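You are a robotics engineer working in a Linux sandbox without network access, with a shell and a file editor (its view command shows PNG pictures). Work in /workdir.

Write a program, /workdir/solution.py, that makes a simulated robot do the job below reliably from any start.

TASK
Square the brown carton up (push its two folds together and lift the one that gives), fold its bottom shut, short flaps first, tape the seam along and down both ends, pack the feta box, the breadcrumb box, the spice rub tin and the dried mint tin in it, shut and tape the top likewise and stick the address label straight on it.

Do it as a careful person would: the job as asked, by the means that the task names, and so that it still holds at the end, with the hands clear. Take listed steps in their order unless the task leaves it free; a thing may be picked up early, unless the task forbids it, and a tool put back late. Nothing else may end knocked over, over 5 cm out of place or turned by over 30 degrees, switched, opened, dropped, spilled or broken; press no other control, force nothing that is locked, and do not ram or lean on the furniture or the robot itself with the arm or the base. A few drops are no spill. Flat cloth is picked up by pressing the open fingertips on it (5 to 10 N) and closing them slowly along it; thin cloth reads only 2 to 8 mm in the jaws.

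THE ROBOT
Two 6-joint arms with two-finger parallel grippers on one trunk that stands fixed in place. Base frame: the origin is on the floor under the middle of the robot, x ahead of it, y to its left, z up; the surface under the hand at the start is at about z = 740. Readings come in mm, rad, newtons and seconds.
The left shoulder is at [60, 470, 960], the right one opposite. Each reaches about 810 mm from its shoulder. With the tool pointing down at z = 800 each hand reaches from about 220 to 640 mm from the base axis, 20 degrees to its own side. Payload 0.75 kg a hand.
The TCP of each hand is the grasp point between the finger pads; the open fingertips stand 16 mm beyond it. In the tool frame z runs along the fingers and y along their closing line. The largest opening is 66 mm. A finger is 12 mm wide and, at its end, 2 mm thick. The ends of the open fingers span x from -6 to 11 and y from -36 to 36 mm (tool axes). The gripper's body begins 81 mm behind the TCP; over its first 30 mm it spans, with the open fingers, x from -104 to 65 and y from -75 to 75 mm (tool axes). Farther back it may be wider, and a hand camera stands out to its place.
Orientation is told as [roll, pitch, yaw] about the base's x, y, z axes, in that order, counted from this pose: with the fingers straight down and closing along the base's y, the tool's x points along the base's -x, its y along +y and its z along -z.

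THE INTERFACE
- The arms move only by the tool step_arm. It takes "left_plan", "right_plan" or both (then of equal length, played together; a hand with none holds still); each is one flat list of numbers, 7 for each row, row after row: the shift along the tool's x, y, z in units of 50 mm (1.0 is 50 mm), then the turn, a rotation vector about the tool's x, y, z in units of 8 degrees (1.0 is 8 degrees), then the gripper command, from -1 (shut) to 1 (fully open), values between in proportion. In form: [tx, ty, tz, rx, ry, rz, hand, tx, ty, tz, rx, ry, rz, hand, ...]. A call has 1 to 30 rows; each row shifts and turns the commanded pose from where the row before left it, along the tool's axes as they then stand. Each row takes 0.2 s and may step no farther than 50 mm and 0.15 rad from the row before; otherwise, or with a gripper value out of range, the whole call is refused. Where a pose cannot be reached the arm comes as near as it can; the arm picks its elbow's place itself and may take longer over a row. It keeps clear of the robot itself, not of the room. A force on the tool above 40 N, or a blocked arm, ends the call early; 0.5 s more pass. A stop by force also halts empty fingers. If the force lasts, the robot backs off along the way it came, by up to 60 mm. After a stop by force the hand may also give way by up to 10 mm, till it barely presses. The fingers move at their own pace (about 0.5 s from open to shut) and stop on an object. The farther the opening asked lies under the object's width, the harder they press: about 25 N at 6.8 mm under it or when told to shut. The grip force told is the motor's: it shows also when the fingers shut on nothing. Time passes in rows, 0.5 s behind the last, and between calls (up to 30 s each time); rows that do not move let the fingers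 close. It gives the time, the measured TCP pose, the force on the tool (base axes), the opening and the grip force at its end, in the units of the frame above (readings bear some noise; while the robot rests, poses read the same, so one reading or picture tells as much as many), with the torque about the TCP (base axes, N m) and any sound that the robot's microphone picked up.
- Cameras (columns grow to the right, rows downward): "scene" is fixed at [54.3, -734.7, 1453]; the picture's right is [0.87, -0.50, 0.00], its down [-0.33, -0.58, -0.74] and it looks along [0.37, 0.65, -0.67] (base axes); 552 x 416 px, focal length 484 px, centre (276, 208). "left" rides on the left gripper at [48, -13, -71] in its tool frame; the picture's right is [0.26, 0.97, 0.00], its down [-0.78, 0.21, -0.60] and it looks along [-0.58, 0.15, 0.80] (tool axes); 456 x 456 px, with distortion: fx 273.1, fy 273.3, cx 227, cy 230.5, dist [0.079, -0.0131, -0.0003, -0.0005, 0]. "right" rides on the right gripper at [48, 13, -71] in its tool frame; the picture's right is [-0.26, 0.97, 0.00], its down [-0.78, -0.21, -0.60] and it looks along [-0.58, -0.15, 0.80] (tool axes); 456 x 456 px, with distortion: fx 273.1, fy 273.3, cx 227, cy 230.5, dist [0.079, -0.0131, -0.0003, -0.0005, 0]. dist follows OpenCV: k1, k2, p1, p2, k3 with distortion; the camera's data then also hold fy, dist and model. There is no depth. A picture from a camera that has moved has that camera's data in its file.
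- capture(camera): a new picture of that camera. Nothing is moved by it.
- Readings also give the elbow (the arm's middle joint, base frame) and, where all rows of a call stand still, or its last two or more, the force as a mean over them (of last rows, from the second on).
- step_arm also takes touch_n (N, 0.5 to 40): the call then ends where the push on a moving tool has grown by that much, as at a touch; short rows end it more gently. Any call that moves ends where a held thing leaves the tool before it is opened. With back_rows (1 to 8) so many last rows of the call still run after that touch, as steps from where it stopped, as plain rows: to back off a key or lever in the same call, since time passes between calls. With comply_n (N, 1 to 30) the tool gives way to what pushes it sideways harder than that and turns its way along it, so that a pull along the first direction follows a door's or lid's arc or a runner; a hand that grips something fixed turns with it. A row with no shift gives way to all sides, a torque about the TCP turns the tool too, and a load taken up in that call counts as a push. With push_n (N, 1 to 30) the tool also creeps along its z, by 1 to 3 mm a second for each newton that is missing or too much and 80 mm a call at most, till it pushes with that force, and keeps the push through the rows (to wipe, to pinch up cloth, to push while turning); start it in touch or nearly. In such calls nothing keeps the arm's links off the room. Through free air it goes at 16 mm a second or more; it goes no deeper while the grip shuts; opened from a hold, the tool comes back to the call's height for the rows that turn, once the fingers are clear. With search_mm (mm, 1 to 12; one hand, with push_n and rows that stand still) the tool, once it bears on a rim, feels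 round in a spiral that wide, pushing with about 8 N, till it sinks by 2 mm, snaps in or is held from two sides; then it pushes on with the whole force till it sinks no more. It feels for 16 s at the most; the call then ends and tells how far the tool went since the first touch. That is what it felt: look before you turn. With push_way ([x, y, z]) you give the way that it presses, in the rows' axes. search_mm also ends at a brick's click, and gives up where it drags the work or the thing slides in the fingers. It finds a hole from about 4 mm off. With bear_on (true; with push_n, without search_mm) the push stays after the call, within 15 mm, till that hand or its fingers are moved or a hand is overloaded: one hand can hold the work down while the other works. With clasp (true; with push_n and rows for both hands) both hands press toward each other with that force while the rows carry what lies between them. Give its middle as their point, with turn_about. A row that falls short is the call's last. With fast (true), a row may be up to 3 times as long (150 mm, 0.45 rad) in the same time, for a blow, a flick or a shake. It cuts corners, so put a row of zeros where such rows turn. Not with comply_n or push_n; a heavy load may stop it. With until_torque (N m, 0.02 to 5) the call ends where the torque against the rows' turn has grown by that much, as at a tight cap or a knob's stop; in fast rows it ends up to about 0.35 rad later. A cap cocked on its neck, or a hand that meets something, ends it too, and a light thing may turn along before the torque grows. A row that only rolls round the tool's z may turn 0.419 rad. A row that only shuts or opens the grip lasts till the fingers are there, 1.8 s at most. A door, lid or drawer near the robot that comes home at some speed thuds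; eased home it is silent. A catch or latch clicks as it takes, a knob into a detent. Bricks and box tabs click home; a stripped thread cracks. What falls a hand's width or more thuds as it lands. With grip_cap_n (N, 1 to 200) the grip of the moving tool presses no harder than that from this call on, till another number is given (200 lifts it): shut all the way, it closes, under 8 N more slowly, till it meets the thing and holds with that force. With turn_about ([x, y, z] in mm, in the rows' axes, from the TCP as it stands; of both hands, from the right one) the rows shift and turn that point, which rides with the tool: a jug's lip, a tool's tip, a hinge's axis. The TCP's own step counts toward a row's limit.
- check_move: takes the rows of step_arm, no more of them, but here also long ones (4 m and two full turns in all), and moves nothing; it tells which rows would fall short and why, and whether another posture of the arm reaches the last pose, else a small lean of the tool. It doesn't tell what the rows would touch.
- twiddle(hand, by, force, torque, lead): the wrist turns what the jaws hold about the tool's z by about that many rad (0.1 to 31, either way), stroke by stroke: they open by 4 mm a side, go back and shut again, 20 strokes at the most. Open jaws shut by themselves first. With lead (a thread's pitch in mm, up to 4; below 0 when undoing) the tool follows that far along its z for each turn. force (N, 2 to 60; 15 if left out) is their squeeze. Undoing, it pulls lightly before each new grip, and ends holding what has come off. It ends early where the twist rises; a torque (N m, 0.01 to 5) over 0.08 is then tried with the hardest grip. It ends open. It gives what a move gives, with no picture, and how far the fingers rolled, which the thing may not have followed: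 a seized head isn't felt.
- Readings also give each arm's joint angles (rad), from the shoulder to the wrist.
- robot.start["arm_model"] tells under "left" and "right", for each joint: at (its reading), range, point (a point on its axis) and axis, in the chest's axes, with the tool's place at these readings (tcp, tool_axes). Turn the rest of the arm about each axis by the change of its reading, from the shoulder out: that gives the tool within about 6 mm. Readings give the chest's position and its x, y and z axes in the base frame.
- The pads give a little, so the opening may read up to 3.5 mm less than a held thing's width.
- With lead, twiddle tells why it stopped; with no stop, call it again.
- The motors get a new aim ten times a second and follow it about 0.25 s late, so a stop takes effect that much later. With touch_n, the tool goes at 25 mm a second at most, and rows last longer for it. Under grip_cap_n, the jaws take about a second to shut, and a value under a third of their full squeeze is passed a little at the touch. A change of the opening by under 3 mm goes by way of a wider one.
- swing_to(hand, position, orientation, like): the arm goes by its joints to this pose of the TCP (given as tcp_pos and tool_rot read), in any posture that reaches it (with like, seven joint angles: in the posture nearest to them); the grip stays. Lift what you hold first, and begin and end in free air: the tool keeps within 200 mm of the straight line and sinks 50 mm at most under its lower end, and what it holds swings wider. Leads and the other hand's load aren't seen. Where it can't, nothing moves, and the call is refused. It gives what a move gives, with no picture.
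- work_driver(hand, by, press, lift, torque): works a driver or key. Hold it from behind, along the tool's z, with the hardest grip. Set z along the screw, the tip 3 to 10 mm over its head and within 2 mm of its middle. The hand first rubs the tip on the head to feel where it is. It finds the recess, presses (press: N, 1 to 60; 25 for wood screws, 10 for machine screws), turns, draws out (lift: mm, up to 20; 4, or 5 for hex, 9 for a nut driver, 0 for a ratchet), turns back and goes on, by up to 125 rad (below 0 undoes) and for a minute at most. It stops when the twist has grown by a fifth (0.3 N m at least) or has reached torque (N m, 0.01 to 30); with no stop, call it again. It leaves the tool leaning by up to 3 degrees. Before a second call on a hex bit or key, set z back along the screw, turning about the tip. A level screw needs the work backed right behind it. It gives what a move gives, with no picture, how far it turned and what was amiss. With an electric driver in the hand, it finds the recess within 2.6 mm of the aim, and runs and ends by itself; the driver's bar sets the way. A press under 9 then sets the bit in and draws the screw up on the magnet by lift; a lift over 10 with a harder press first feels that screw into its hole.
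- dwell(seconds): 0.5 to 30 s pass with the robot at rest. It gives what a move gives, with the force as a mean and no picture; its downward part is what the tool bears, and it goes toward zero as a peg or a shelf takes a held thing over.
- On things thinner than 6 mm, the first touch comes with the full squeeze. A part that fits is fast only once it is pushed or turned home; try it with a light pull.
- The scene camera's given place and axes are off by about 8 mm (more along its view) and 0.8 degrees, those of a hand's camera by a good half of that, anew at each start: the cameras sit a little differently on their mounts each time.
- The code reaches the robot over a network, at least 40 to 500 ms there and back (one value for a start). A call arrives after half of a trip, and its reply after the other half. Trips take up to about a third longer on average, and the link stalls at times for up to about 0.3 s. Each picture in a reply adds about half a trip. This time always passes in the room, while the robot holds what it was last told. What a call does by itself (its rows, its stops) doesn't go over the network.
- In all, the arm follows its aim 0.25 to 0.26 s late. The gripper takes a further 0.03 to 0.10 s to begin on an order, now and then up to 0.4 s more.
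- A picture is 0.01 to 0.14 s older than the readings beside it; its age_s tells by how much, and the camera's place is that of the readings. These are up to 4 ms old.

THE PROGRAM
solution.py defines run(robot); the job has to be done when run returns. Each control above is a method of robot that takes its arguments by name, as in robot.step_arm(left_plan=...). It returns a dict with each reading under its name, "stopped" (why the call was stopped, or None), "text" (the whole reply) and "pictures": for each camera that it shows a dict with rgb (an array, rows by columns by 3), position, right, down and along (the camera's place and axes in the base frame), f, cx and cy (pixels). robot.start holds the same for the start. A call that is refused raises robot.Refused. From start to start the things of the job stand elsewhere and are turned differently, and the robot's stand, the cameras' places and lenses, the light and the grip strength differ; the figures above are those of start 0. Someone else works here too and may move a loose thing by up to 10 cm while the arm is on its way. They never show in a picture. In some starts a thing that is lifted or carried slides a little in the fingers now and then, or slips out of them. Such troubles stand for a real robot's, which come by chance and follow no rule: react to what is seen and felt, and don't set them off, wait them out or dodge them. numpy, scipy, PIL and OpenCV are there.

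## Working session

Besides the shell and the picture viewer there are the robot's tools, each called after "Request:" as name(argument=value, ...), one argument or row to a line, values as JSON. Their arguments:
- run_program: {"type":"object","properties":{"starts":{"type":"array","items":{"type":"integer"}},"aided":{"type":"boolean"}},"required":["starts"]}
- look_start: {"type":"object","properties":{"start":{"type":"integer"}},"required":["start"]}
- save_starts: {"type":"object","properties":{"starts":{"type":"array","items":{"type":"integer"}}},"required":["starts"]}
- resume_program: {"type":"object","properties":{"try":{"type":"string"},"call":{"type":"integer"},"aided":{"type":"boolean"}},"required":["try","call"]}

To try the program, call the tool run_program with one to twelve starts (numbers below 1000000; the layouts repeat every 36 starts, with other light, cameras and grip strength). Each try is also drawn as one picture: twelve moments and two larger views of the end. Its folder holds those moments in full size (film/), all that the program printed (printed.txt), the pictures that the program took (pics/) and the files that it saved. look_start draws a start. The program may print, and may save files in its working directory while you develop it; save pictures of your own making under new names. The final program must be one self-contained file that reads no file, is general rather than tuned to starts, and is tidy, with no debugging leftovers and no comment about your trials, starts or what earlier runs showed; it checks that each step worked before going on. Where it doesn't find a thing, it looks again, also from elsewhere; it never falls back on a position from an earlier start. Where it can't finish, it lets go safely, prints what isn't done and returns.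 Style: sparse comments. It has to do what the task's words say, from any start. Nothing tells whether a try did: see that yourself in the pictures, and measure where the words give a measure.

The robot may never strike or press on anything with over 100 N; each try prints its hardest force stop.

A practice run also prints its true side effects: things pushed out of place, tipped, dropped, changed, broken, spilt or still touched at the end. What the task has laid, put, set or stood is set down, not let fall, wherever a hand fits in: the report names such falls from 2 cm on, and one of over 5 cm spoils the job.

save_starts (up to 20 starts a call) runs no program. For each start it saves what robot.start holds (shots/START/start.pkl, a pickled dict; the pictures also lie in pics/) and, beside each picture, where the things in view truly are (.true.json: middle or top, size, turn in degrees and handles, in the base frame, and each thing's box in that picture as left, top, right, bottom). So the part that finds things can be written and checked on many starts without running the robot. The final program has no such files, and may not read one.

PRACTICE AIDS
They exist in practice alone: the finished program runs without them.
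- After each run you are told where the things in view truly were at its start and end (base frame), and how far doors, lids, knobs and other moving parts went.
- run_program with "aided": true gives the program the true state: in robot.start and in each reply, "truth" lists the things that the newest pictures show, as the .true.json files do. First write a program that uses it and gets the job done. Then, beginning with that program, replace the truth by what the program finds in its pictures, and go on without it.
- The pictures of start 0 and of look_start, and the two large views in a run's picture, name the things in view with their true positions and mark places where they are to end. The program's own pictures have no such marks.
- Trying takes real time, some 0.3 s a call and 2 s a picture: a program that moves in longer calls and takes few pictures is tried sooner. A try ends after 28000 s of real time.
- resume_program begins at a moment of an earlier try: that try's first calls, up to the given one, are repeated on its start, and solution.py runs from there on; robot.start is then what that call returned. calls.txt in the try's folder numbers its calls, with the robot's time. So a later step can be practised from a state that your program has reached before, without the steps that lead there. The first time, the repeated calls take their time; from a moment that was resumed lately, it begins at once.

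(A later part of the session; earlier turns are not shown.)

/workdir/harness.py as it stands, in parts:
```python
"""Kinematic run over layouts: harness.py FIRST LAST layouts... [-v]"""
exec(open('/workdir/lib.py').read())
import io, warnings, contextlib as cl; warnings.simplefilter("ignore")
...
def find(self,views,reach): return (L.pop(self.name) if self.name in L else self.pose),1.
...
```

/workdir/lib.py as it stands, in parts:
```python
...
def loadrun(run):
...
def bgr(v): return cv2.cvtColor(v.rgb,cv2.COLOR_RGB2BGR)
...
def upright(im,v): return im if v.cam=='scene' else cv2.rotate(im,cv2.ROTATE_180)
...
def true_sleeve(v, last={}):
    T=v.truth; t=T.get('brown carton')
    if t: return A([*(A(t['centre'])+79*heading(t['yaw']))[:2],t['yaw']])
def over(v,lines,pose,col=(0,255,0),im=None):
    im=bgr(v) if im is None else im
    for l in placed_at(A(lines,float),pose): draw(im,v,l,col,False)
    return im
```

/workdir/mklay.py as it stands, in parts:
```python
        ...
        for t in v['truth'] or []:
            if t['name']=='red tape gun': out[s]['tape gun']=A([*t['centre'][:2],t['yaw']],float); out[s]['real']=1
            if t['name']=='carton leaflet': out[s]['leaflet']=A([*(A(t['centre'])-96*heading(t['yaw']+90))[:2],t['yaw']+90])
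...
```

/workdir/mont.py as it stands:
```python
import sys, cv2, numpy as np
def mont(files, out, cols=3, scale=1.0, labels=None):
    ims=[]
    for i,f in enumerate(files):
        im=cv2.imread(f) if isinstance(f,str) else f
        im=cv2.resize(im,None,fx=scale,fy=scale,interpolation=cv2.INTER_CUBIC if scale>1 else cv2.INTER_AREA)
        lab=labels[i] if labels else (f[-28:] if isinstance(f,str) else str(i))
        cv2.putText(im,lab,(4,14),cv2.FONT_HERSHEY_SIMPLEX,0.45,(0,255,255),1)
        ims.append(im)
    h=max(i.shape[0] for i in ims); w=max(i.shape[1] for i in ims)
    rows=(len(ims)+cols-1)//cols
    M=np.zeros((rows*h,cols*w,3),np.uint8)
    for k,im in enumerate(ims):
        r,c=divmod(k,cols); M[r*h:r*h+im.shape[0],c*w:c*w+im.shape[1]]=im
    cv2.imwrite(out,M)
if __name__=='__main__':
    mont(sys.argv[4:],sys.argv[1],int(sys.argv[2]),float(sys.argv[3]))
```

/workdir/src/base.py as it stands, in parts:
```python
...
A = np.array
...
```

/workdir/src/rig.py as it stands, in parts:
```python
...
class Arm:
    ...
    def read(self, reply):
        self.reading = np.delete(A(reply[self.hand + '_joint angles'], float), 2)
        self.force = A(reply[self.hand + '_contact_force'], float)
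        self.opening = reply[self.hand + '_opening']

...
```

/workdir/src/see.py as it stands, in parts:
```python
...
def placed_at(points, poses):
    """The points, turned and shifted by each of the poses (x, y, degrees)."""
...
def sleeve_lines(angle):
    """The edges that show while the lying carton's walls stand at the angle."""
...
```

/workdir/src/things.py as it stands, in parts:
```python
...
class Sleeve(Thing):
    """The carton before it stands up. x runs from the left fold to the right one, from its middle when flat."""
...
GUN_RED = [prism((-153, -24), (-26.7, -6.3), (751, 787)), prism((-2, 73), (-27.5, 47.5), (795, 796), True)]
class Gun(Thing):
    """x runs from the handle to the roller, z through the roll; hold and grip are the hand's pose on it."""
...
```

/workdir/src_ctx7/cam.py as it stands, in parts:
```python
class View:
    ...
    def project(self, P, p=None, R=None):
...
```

View /workdir/v/a.png

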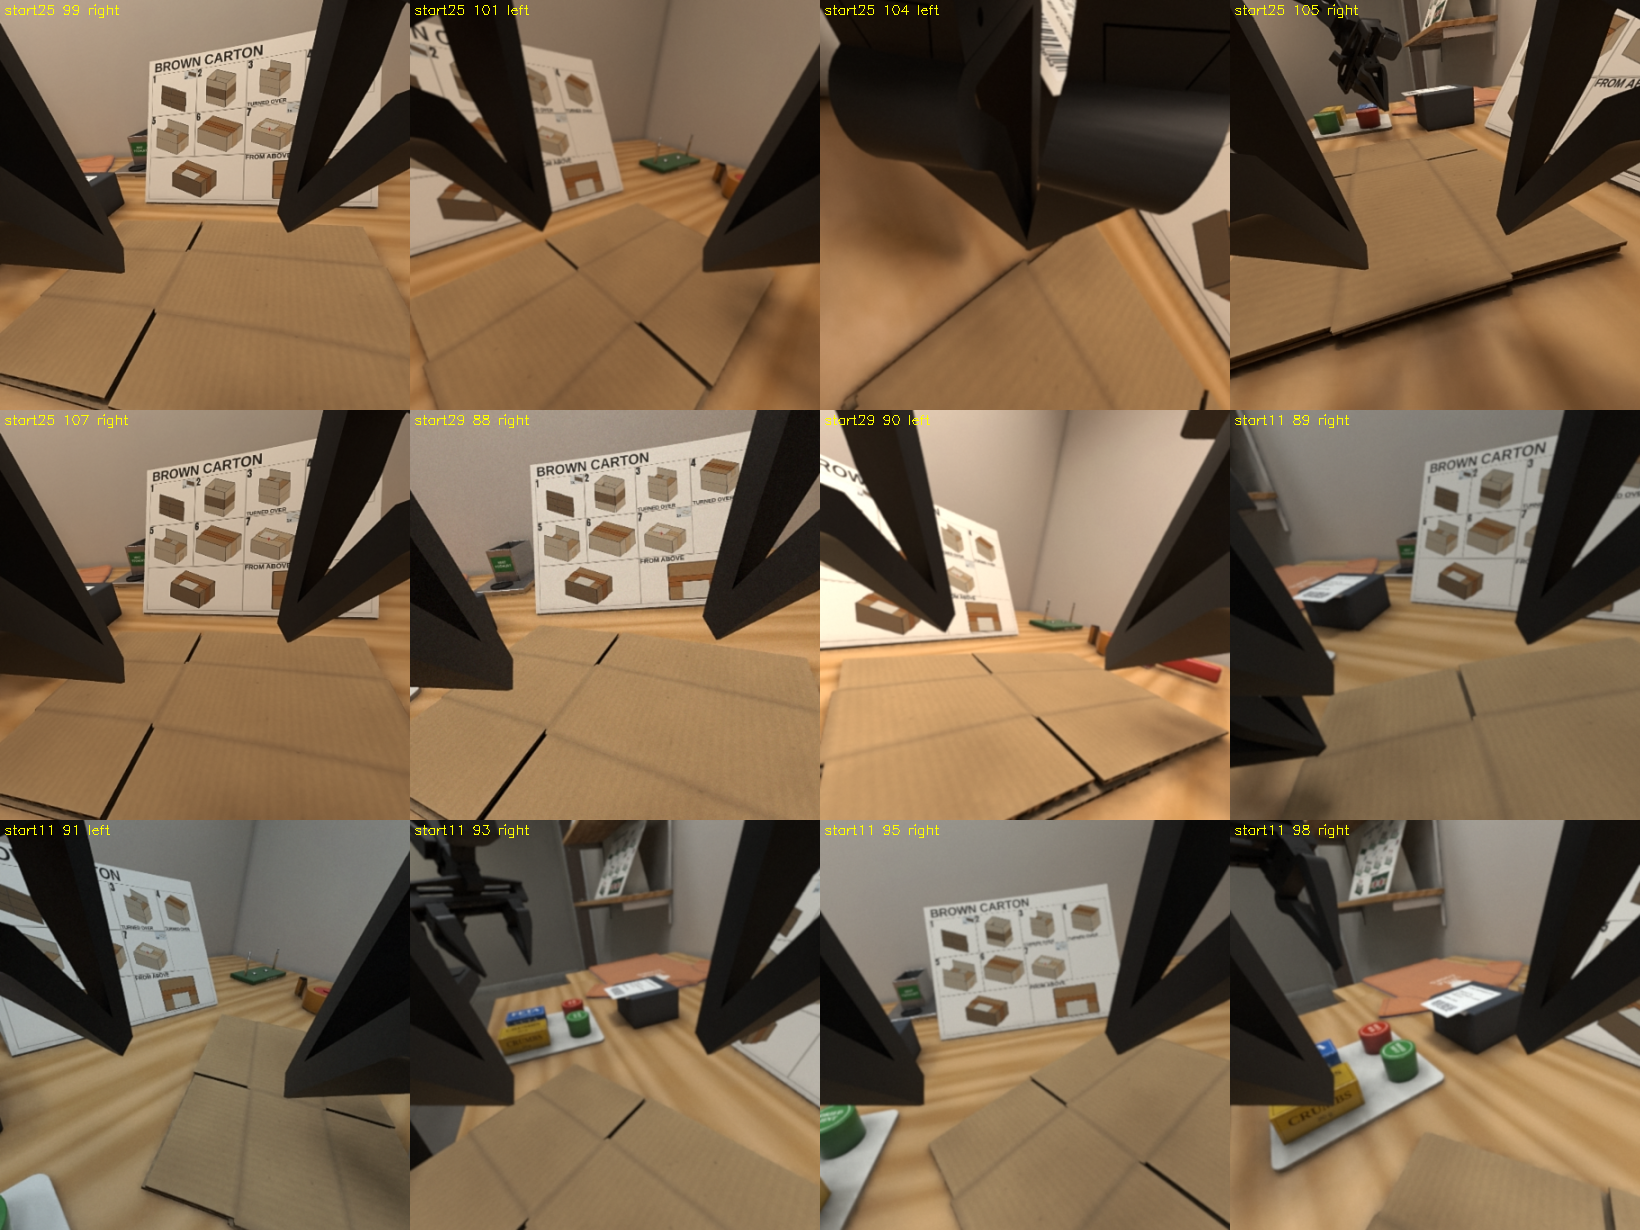

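```bash
cd /workdir && python3 - <<'E'
exec(open('/workdir/lib.py').read())
ims=[];N=[]
for run,ns,fit,ang in (('060_start3',(105,107,104,106),(415,-275,-86),84),('060_start7',(80,81,82,83),(420,-277,-86),84)):
    log,V,arms=loadrun(run); V=[v for v in V if v.n in ns]
    for v in V:
        t=true_sleeve(V[-1]); t=true_sleeve(V[0]) if t is None else t
        ims.append(upright(over(v,sleeve_lines(ang),fit,(0,0,255),over(v,sleeve_lines(92),t)),v)); N.append(f'{run[4:]} {v.n} {v.cam}')
        print(t,[ (a,Sleeve(fit,a).find(V,36)) for a in (84,90,96)] if v is V[0] else '')
mont(ims,'v/a.png',4,1,N)
E
```

```text
[ 422.51 -296.81  -86.  ] [(84, (array([ 414.62, -275.38,  -85.9 ]), np.float64(0.22964471073473913))), (90, (array([ 413.62, -294.62,  -87.3 ]), np.float64(0.2089685245436065))), (96, (array([ 417.  , -308.88,  -86.  ]), np.float64(0.21018856346852494)))]
[ 422.51 -296.81  -86.  ] 
[ 424.51 -297.81  -86.  ] [(84, (array([ 419.62, -277.  ,  -86.  ]), np.float64(0.23263208652899517))), (90, (array([ 420.5, -299.5,  -86.3]), np.float64(0.18716036335805827))), (96, (array([ 421.75, -310.38,  -86.3 ]), np.float64(0.20452773150275735)))]
[ 424.51 -297.81  -86.  ] 
```

View /workdir/v/a.png

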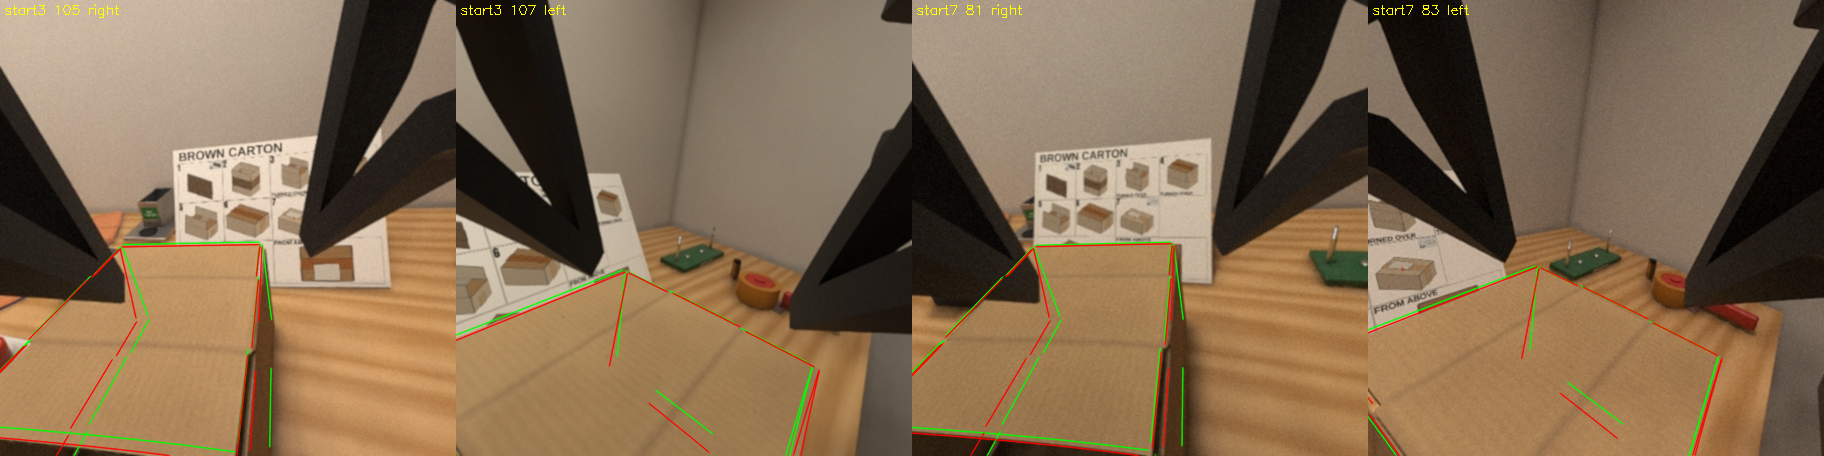

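```bash
cd /workdir && python3 - <<'E'
exec(open('/workdir/lib.py').read())
ims=[];N=[]
for run,ns in (('060_start3',(34,39)),('060_start7',(34,39)),('060_start29',(34,39)),('060_start11',(34,37))):
    log,V,arms=loadrun(run); V=[v for v in V if v.n in ns]
    for v in V:
        t=v.truth['red tape gun']; tp=A([*t['centre'][:2],t['yaw']]); g=Gun(tp); pose,sc=g.find([v],100); im=bgr(v)
        for P,col in ((tp,(0,255,0)),(pose,(255,0,0))):
            for inner,outer in GUN_RED:
                uv=v.project(placed_at(inner,P)); h=cv2.convexHull(uv.astype(np.float32))[:,0]; cv2.polylines(im,[h.astype(np.int32)],True,col,1,cv2.LINE_AA)
        ims.append(upright(im,v)); N.append(f'{run[4:]} {v.n} {sc:.2f} {(pose-tp).round()}')
mont(ims,'v/a.png',4,1,N); print(t)
E
```

```text
{'name': 'red tape gun', 'centre': [481.0, -638.0, 769.0], 'size': [307.0, 125.0, 58.0], 'yaw': -22.0, 'tilt': 0, 'foot_top_z': [740.0, 798.0], 'handles': [[388.0, -619.0, 769.0]]}
```

View /workdir/v/a.png

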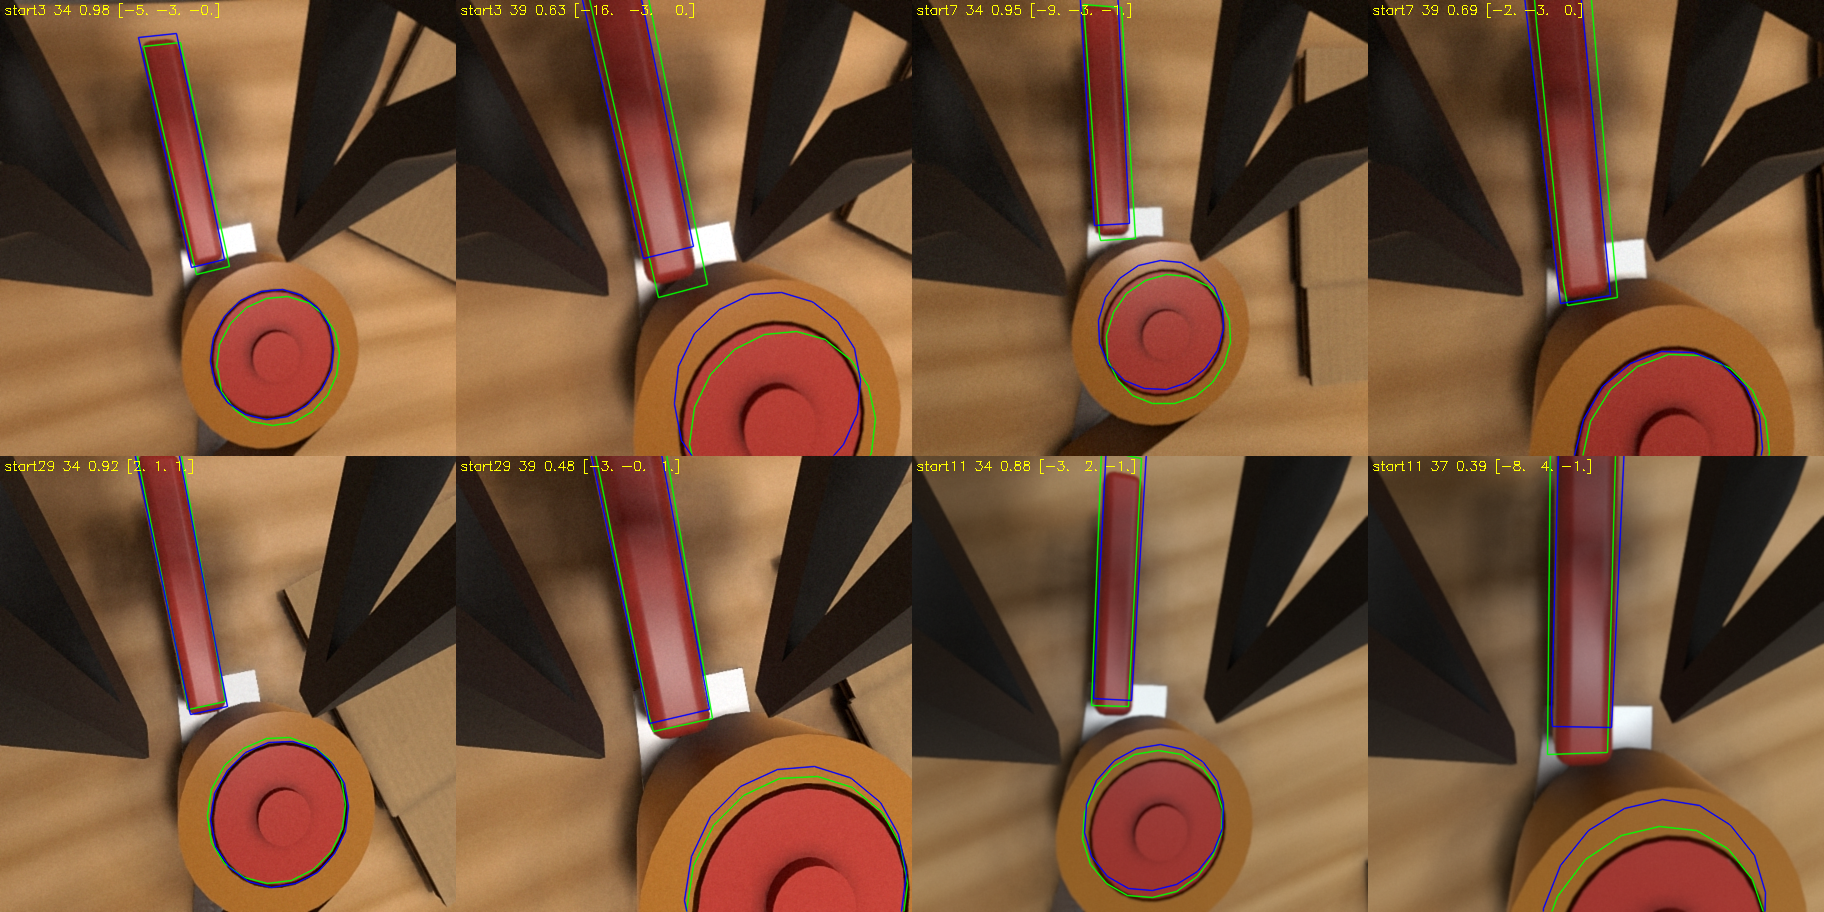

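```bash
cd /workdir; wc -l src/*.py; cat mk.sh
```

```text
   120 src/base.py
    51 src/body.py
   158 src/calib.py
    39 src/cam.py
    74 src/carry.py
    80 src/dev.py
   176 src/fold.py
    65 src/label.py
    60 src/main.py
   134 src/pack.py
   359 src/rig.py
   184 src/see.py
   165 src/square.py
   211 src/tape.py
   298 src/things.py
  2174 total
#!/bin/bash
cd /workdir; for f in base cam body rig calib see things square carry fold tape pack label main $2; do cat src/$f.py; echo; echo; done > solution.py
[ "$1" = final ] || { cat src/dev.py >> solution.py; echo -e "$1" >> solution.py; }
python3 -m py_compile solution.py
```

```bash
cd /workdir; cat src/base.py src/cam.py src/body.py
```

```text
import collections
import contextlib
import functools
import itertools
import math
import numpy as np
import cv2
from scipy.spatial.transform import Rotation as Rot
from scipy.ndimage import map_coordinates
from scipy.optimize import least_squares

A = np.array
TABLE = 740.0
DOWN = np.diag([-1.0, 1.0, -1.0])
EX, EY, EZ = np.eye(3)
TIP, MID, UNDER = (A([x, 0.0, 15.5]) for x in (-1.5, 3.75, 9.0))
SHUT = -1.0
SIDE = {'left': -1.0, 'right': 1.0}
Q_LO = A([-3.054, -1.815, 0.2, -3.054, -1.832, -3.054])
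Q_HI = A([3.054, 1.221, 3.106, 3.054, 2.199, 3.054])
UPPER, BEND, FORE, HAND = math.hypot(300, 60), math.atan2(60, 300), 300.0, 199.8


def unit(v):
    v = np.asarray(v, float)
    return v / (np.linalg.norm(v) + 1e-12)


def rot(axis, deg):
    return cv2.Rodrigues(unit(axis) * math.radians(deg))[0]


def rotvec(R):
    return Rot.from_matrix(R).as_rotvec()


def from_rotvec(v):
    return cv2.Rodrigues(np.asarray(v, float))[0]


def tool_axes(z, y=None, x=None):
    z = unit(z)
    if y is None:
        y = np.cross(z, x)
    y = unit(np.asarray(y, float) - z * np.dot(y, z))
    return np.column_stack([np.cross(y, z), y, z])


def heading(deg):
    return A([math.cos(math.radians(deg)), math.sin(math.radians(deg)), 0.0])


def bearing(v):
    return math.degrees(math.atan2(v[1], v[0]))


def wrap(deg, period=360):
    return (deg + period / 2) % period - period / 2


def lean(deg, toward, roll=0.0):
    """Tool axes with the fingers leaning from straight down toward a level direction, the camera below."""
    z = -EZ * math.cos(math.radians(deg)) + toward * math.sin(math.radians(deg))
    return tool_axes(z, y=np.cross(EZ, toward)) @ rot(EZ, roll)


def _ry(a):
    c, s = math.cos(a), math.sin(a)
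    return A([[c, 0, s], [0, 1, 0], [-s, 0, c]])


def _rz(a):
    c, s = math.cos(a), math.sin(a)
    return A([[c, -s, 0], [s, c, 0], [0, 0, 1]])


def shoulder(hand):
    return A([60.0, -470.0 * SIDE[hand], 960.0])


def chain(hand, q):
    """TCP, tool axes, joint points and joint axes."""
    s, S = SIDE[hand], shoulder(hand)
    R1 = _rz(s * q[0])
    E = S + R1 @ _ry(q[1] + BEND) @ EZ * UPPER
    R3 = R1 @ _ry(q[1] + q[2])
    W = E + R3[:, 2] * FORE
    R4 = R3 @ _rz(s * q[3])
    R5 = R4 @ _ry(q[4])
    R = R5 @ _rz(s * q[5])
    axes = A([s * EZ, R1[:, 1], R1[:, 1], s * R3[:, 2], R4[:, 1], s * R5[:, 2]])
    return W + R[:, 2] * HAND, R, A([S, S, E, W, W, W]), axes


def postures(hand, p, R):
    """All joint sets for a pose, whatever the limits."""
    s = SIDE[hand]
    w = p - R[:, 2] * HAND - shoulder(hand)
    d = np.linalg.norm(w)
    c = (d * d - UPPER ** 2 - FORE ** 2) / (2 * UPPER * FORE)
    if abs(c) > 1:
        return []
    e = math.acos(c)
    head = math.atan2(w[1], w[0])
    q1 = math.atan2(math.hypot(w[0], w[1]), w[2]) - math.atan2(FORE * math.sin(e), UPPER + FORE * c) - BEND
    M = (_rz(head) @ _ry(q1 + e + BEND)).T @ R
    b = math.acos(max(-1.0, min(1.0, M[2, 2])))
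    return [A([s * head, q1, e + BEND, s * math.atan2(k * M[1, 2], k * M[0, 2]), k * b,
               s * math.atan2(k * M[2, 1], -k * M[2, 0])]) for k in (1, -1)]


def slack(q):
    return float(min((q - Q_LO).min(), (Q_HI - q).min()))


def ik(hand, p, R, near=None):
    qs = [q for q in postures(hand, p, R) if slack(q) > 0]
    if not qs:
        return None
    return qs[0] if near is None else min(qs, key=lambda q: np.abs(q - near).sum())
class View:
    """A picture with its camera; R holds the picture's right, down and along as columns."""

    def __init__(self, pic):
        self.rgb = np.ascontiguousarray(pic['rgb'])
        self.p = A(pic['position'], float)
        u, _, vt = np.linalg.svd(np.column_stack([pic['right'], pic['down'], pic['along']]))
        self.R = u @ vt
        self.f = A([pic['f'], pic.get('fy', pic['f'])], float)
        self.c = A([pic['cx'], pic['cy']], float)
        self.dist = A(pic.get('dist', np.zeros(5)), float)
        self.h, self.w = self.rgb.shape[:2]

    def project(self, P, p=None, R=None):
        X = (np.asarray(P, float) - (self.p if p is None else p)) @ (self.R if R is None else R)
        z = np.maximum(X[..., 2], 1.0)
        x, y = X[..., 0] / z, X[..., 1] / z
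        k1, k2, p1, p2, _ = self.dist
        r2 = np.minimum(x * x + y * y, 3.0)
        k = 1 + k1 * r2 + k2 * r2 * r2
        return np.stack([x * k + 2 * p1 * x * y + p2 * (r2 + 2 * x * x),
                         y * k + p1 * (r2 + 2 * y * y) + 2 * p2 * x * y], -1) * self.f + self.c

    def rays(self, uv):
        n = (np.asarray(uv, float).reshape(-1, 2) - self.c) / self.f
        n = cv2.undistortPoints(n.reshape(-1, 1, 2), np.eye(3), self.dist).reshape(-1, 2)
        return np.column_stack([n, np.ones(len(n))]) @ self.R.T

    def on_level(self, uv, z):
        d = self.rays(uv)
        return self.p + d * ((z - self.p[2]) / np.minimum(d[:, 2], -1e-3))[:, None]

    def sample(self, image, P):
        """The image's values where the points lie; 0 outside the picture."""
        P = np.asarray(P, float)
        uv = self.project(P.reshape(-1, 3))
        uv[(P.reshape(-1, 3) - self.p) @ self.R[:, 2] < 15] = -9
        values = [map_coordinates(layer, uv.T[::-1], order=1) for layer in np.atleast_3d(image).transpose(2, 0, 1)]
        return np.stack(values, -1).reshape(P.shape[:-1] + image.shape[2:])
class Box:
    def __init__(self, centre, axes, size):
        self.centre, self.axes, self.half = A(centre, float), axes, A(size, float) / 2

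    def distance(self, points):
        d = np.abs((points - self.centre) @ self.axes) - self.half
        return np.linalg.norm(np.maximum(d, 0), axis=-1) + np.minimum(d.max(-1), 0)

    def moved(self, p, R):
        return Box(p + R @ self.centre, R @ self.axes, self.half * 2)

    def edges(self, step=14.0):
        lines = [np.linspace(-h, h, 2 + int(2 * h / step)) for h in self.half]
        grid = np.stack(np.meshgrid(*lines), -1).reshape(-1, 3)
        return self.centre + grid[(np.abs(grid) > self.half - 1e-6).sum(1) >= 2] @ self.axes.T


def span(x, y, z):
    ends = A([x, y, z], float)
    return Box(ends.mean(1), np.eye(3), np.abs(ends[:, 1] - ends[:, 0]))


@functools.lru_cache(None)
def hand_shape(hand, opening):
    """The hand as boxes in the tool's axes, and points on them."""
    s, g = SIDE[hand], opening / 2
    boxes = [span((-24, 24), (-75, 75), (-100, -73)), span((-38, 15), (-22, 22), (-133, -100)),
             span((-110, -62), (-22, 22), (-138, -96)), span((-62, -38), (-10, 10), (-133, -117)),
             span((24, 62), (5 * s, 21 * s), (-92, -65)), span((-36, 36), (-36, 36), (-230, -133))]
    for k in (-1, 1):
        boxes += [span(x, (k * g, k * (g + thick)), z) for x, thick, z in (
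            ((-2, 10), 4, (5, 15.5)), ((-6, 13), 9, (-7, 5)), ((-14, 16), 15, (-20, -7)),
            ((-22, 22), 20, (-35, -20)), ((-26, 27), 23, (-73, -35)))]
    return boxes, np.vstack([box.edges() for box in boxes])


def arm_shape(arm, q, grip):
    """Hand and forearm as boxes in the base frame, and points on them."""
    p, R, joints, axes = chain(arm.hand, q)
    boxes, points = hand_shape(arm.hand, round(33 * (grip + 1)))
    fore = Box((joints[2] + joints[3]) / 2 + arm.stand, tool_axes(axes[3], y=axes[1]), (60, 60, FORE + 40))
    return [box.moved(p + arm.stand, R) for box in boxes] + [fore], np.vstack([p + arm.stand + np.vstack([points, arm.held]) @ R.T, fore.edges(25)])


def clearance(points, boxes):
    least = 200.0
    for box in boxes:
        near = points[np.abs(points - box.centre).max(1) < np.linalg.norm(box.half) + least]
        if len(near):
            least = min(least, float(box.distance(near).min()))
    return least
```

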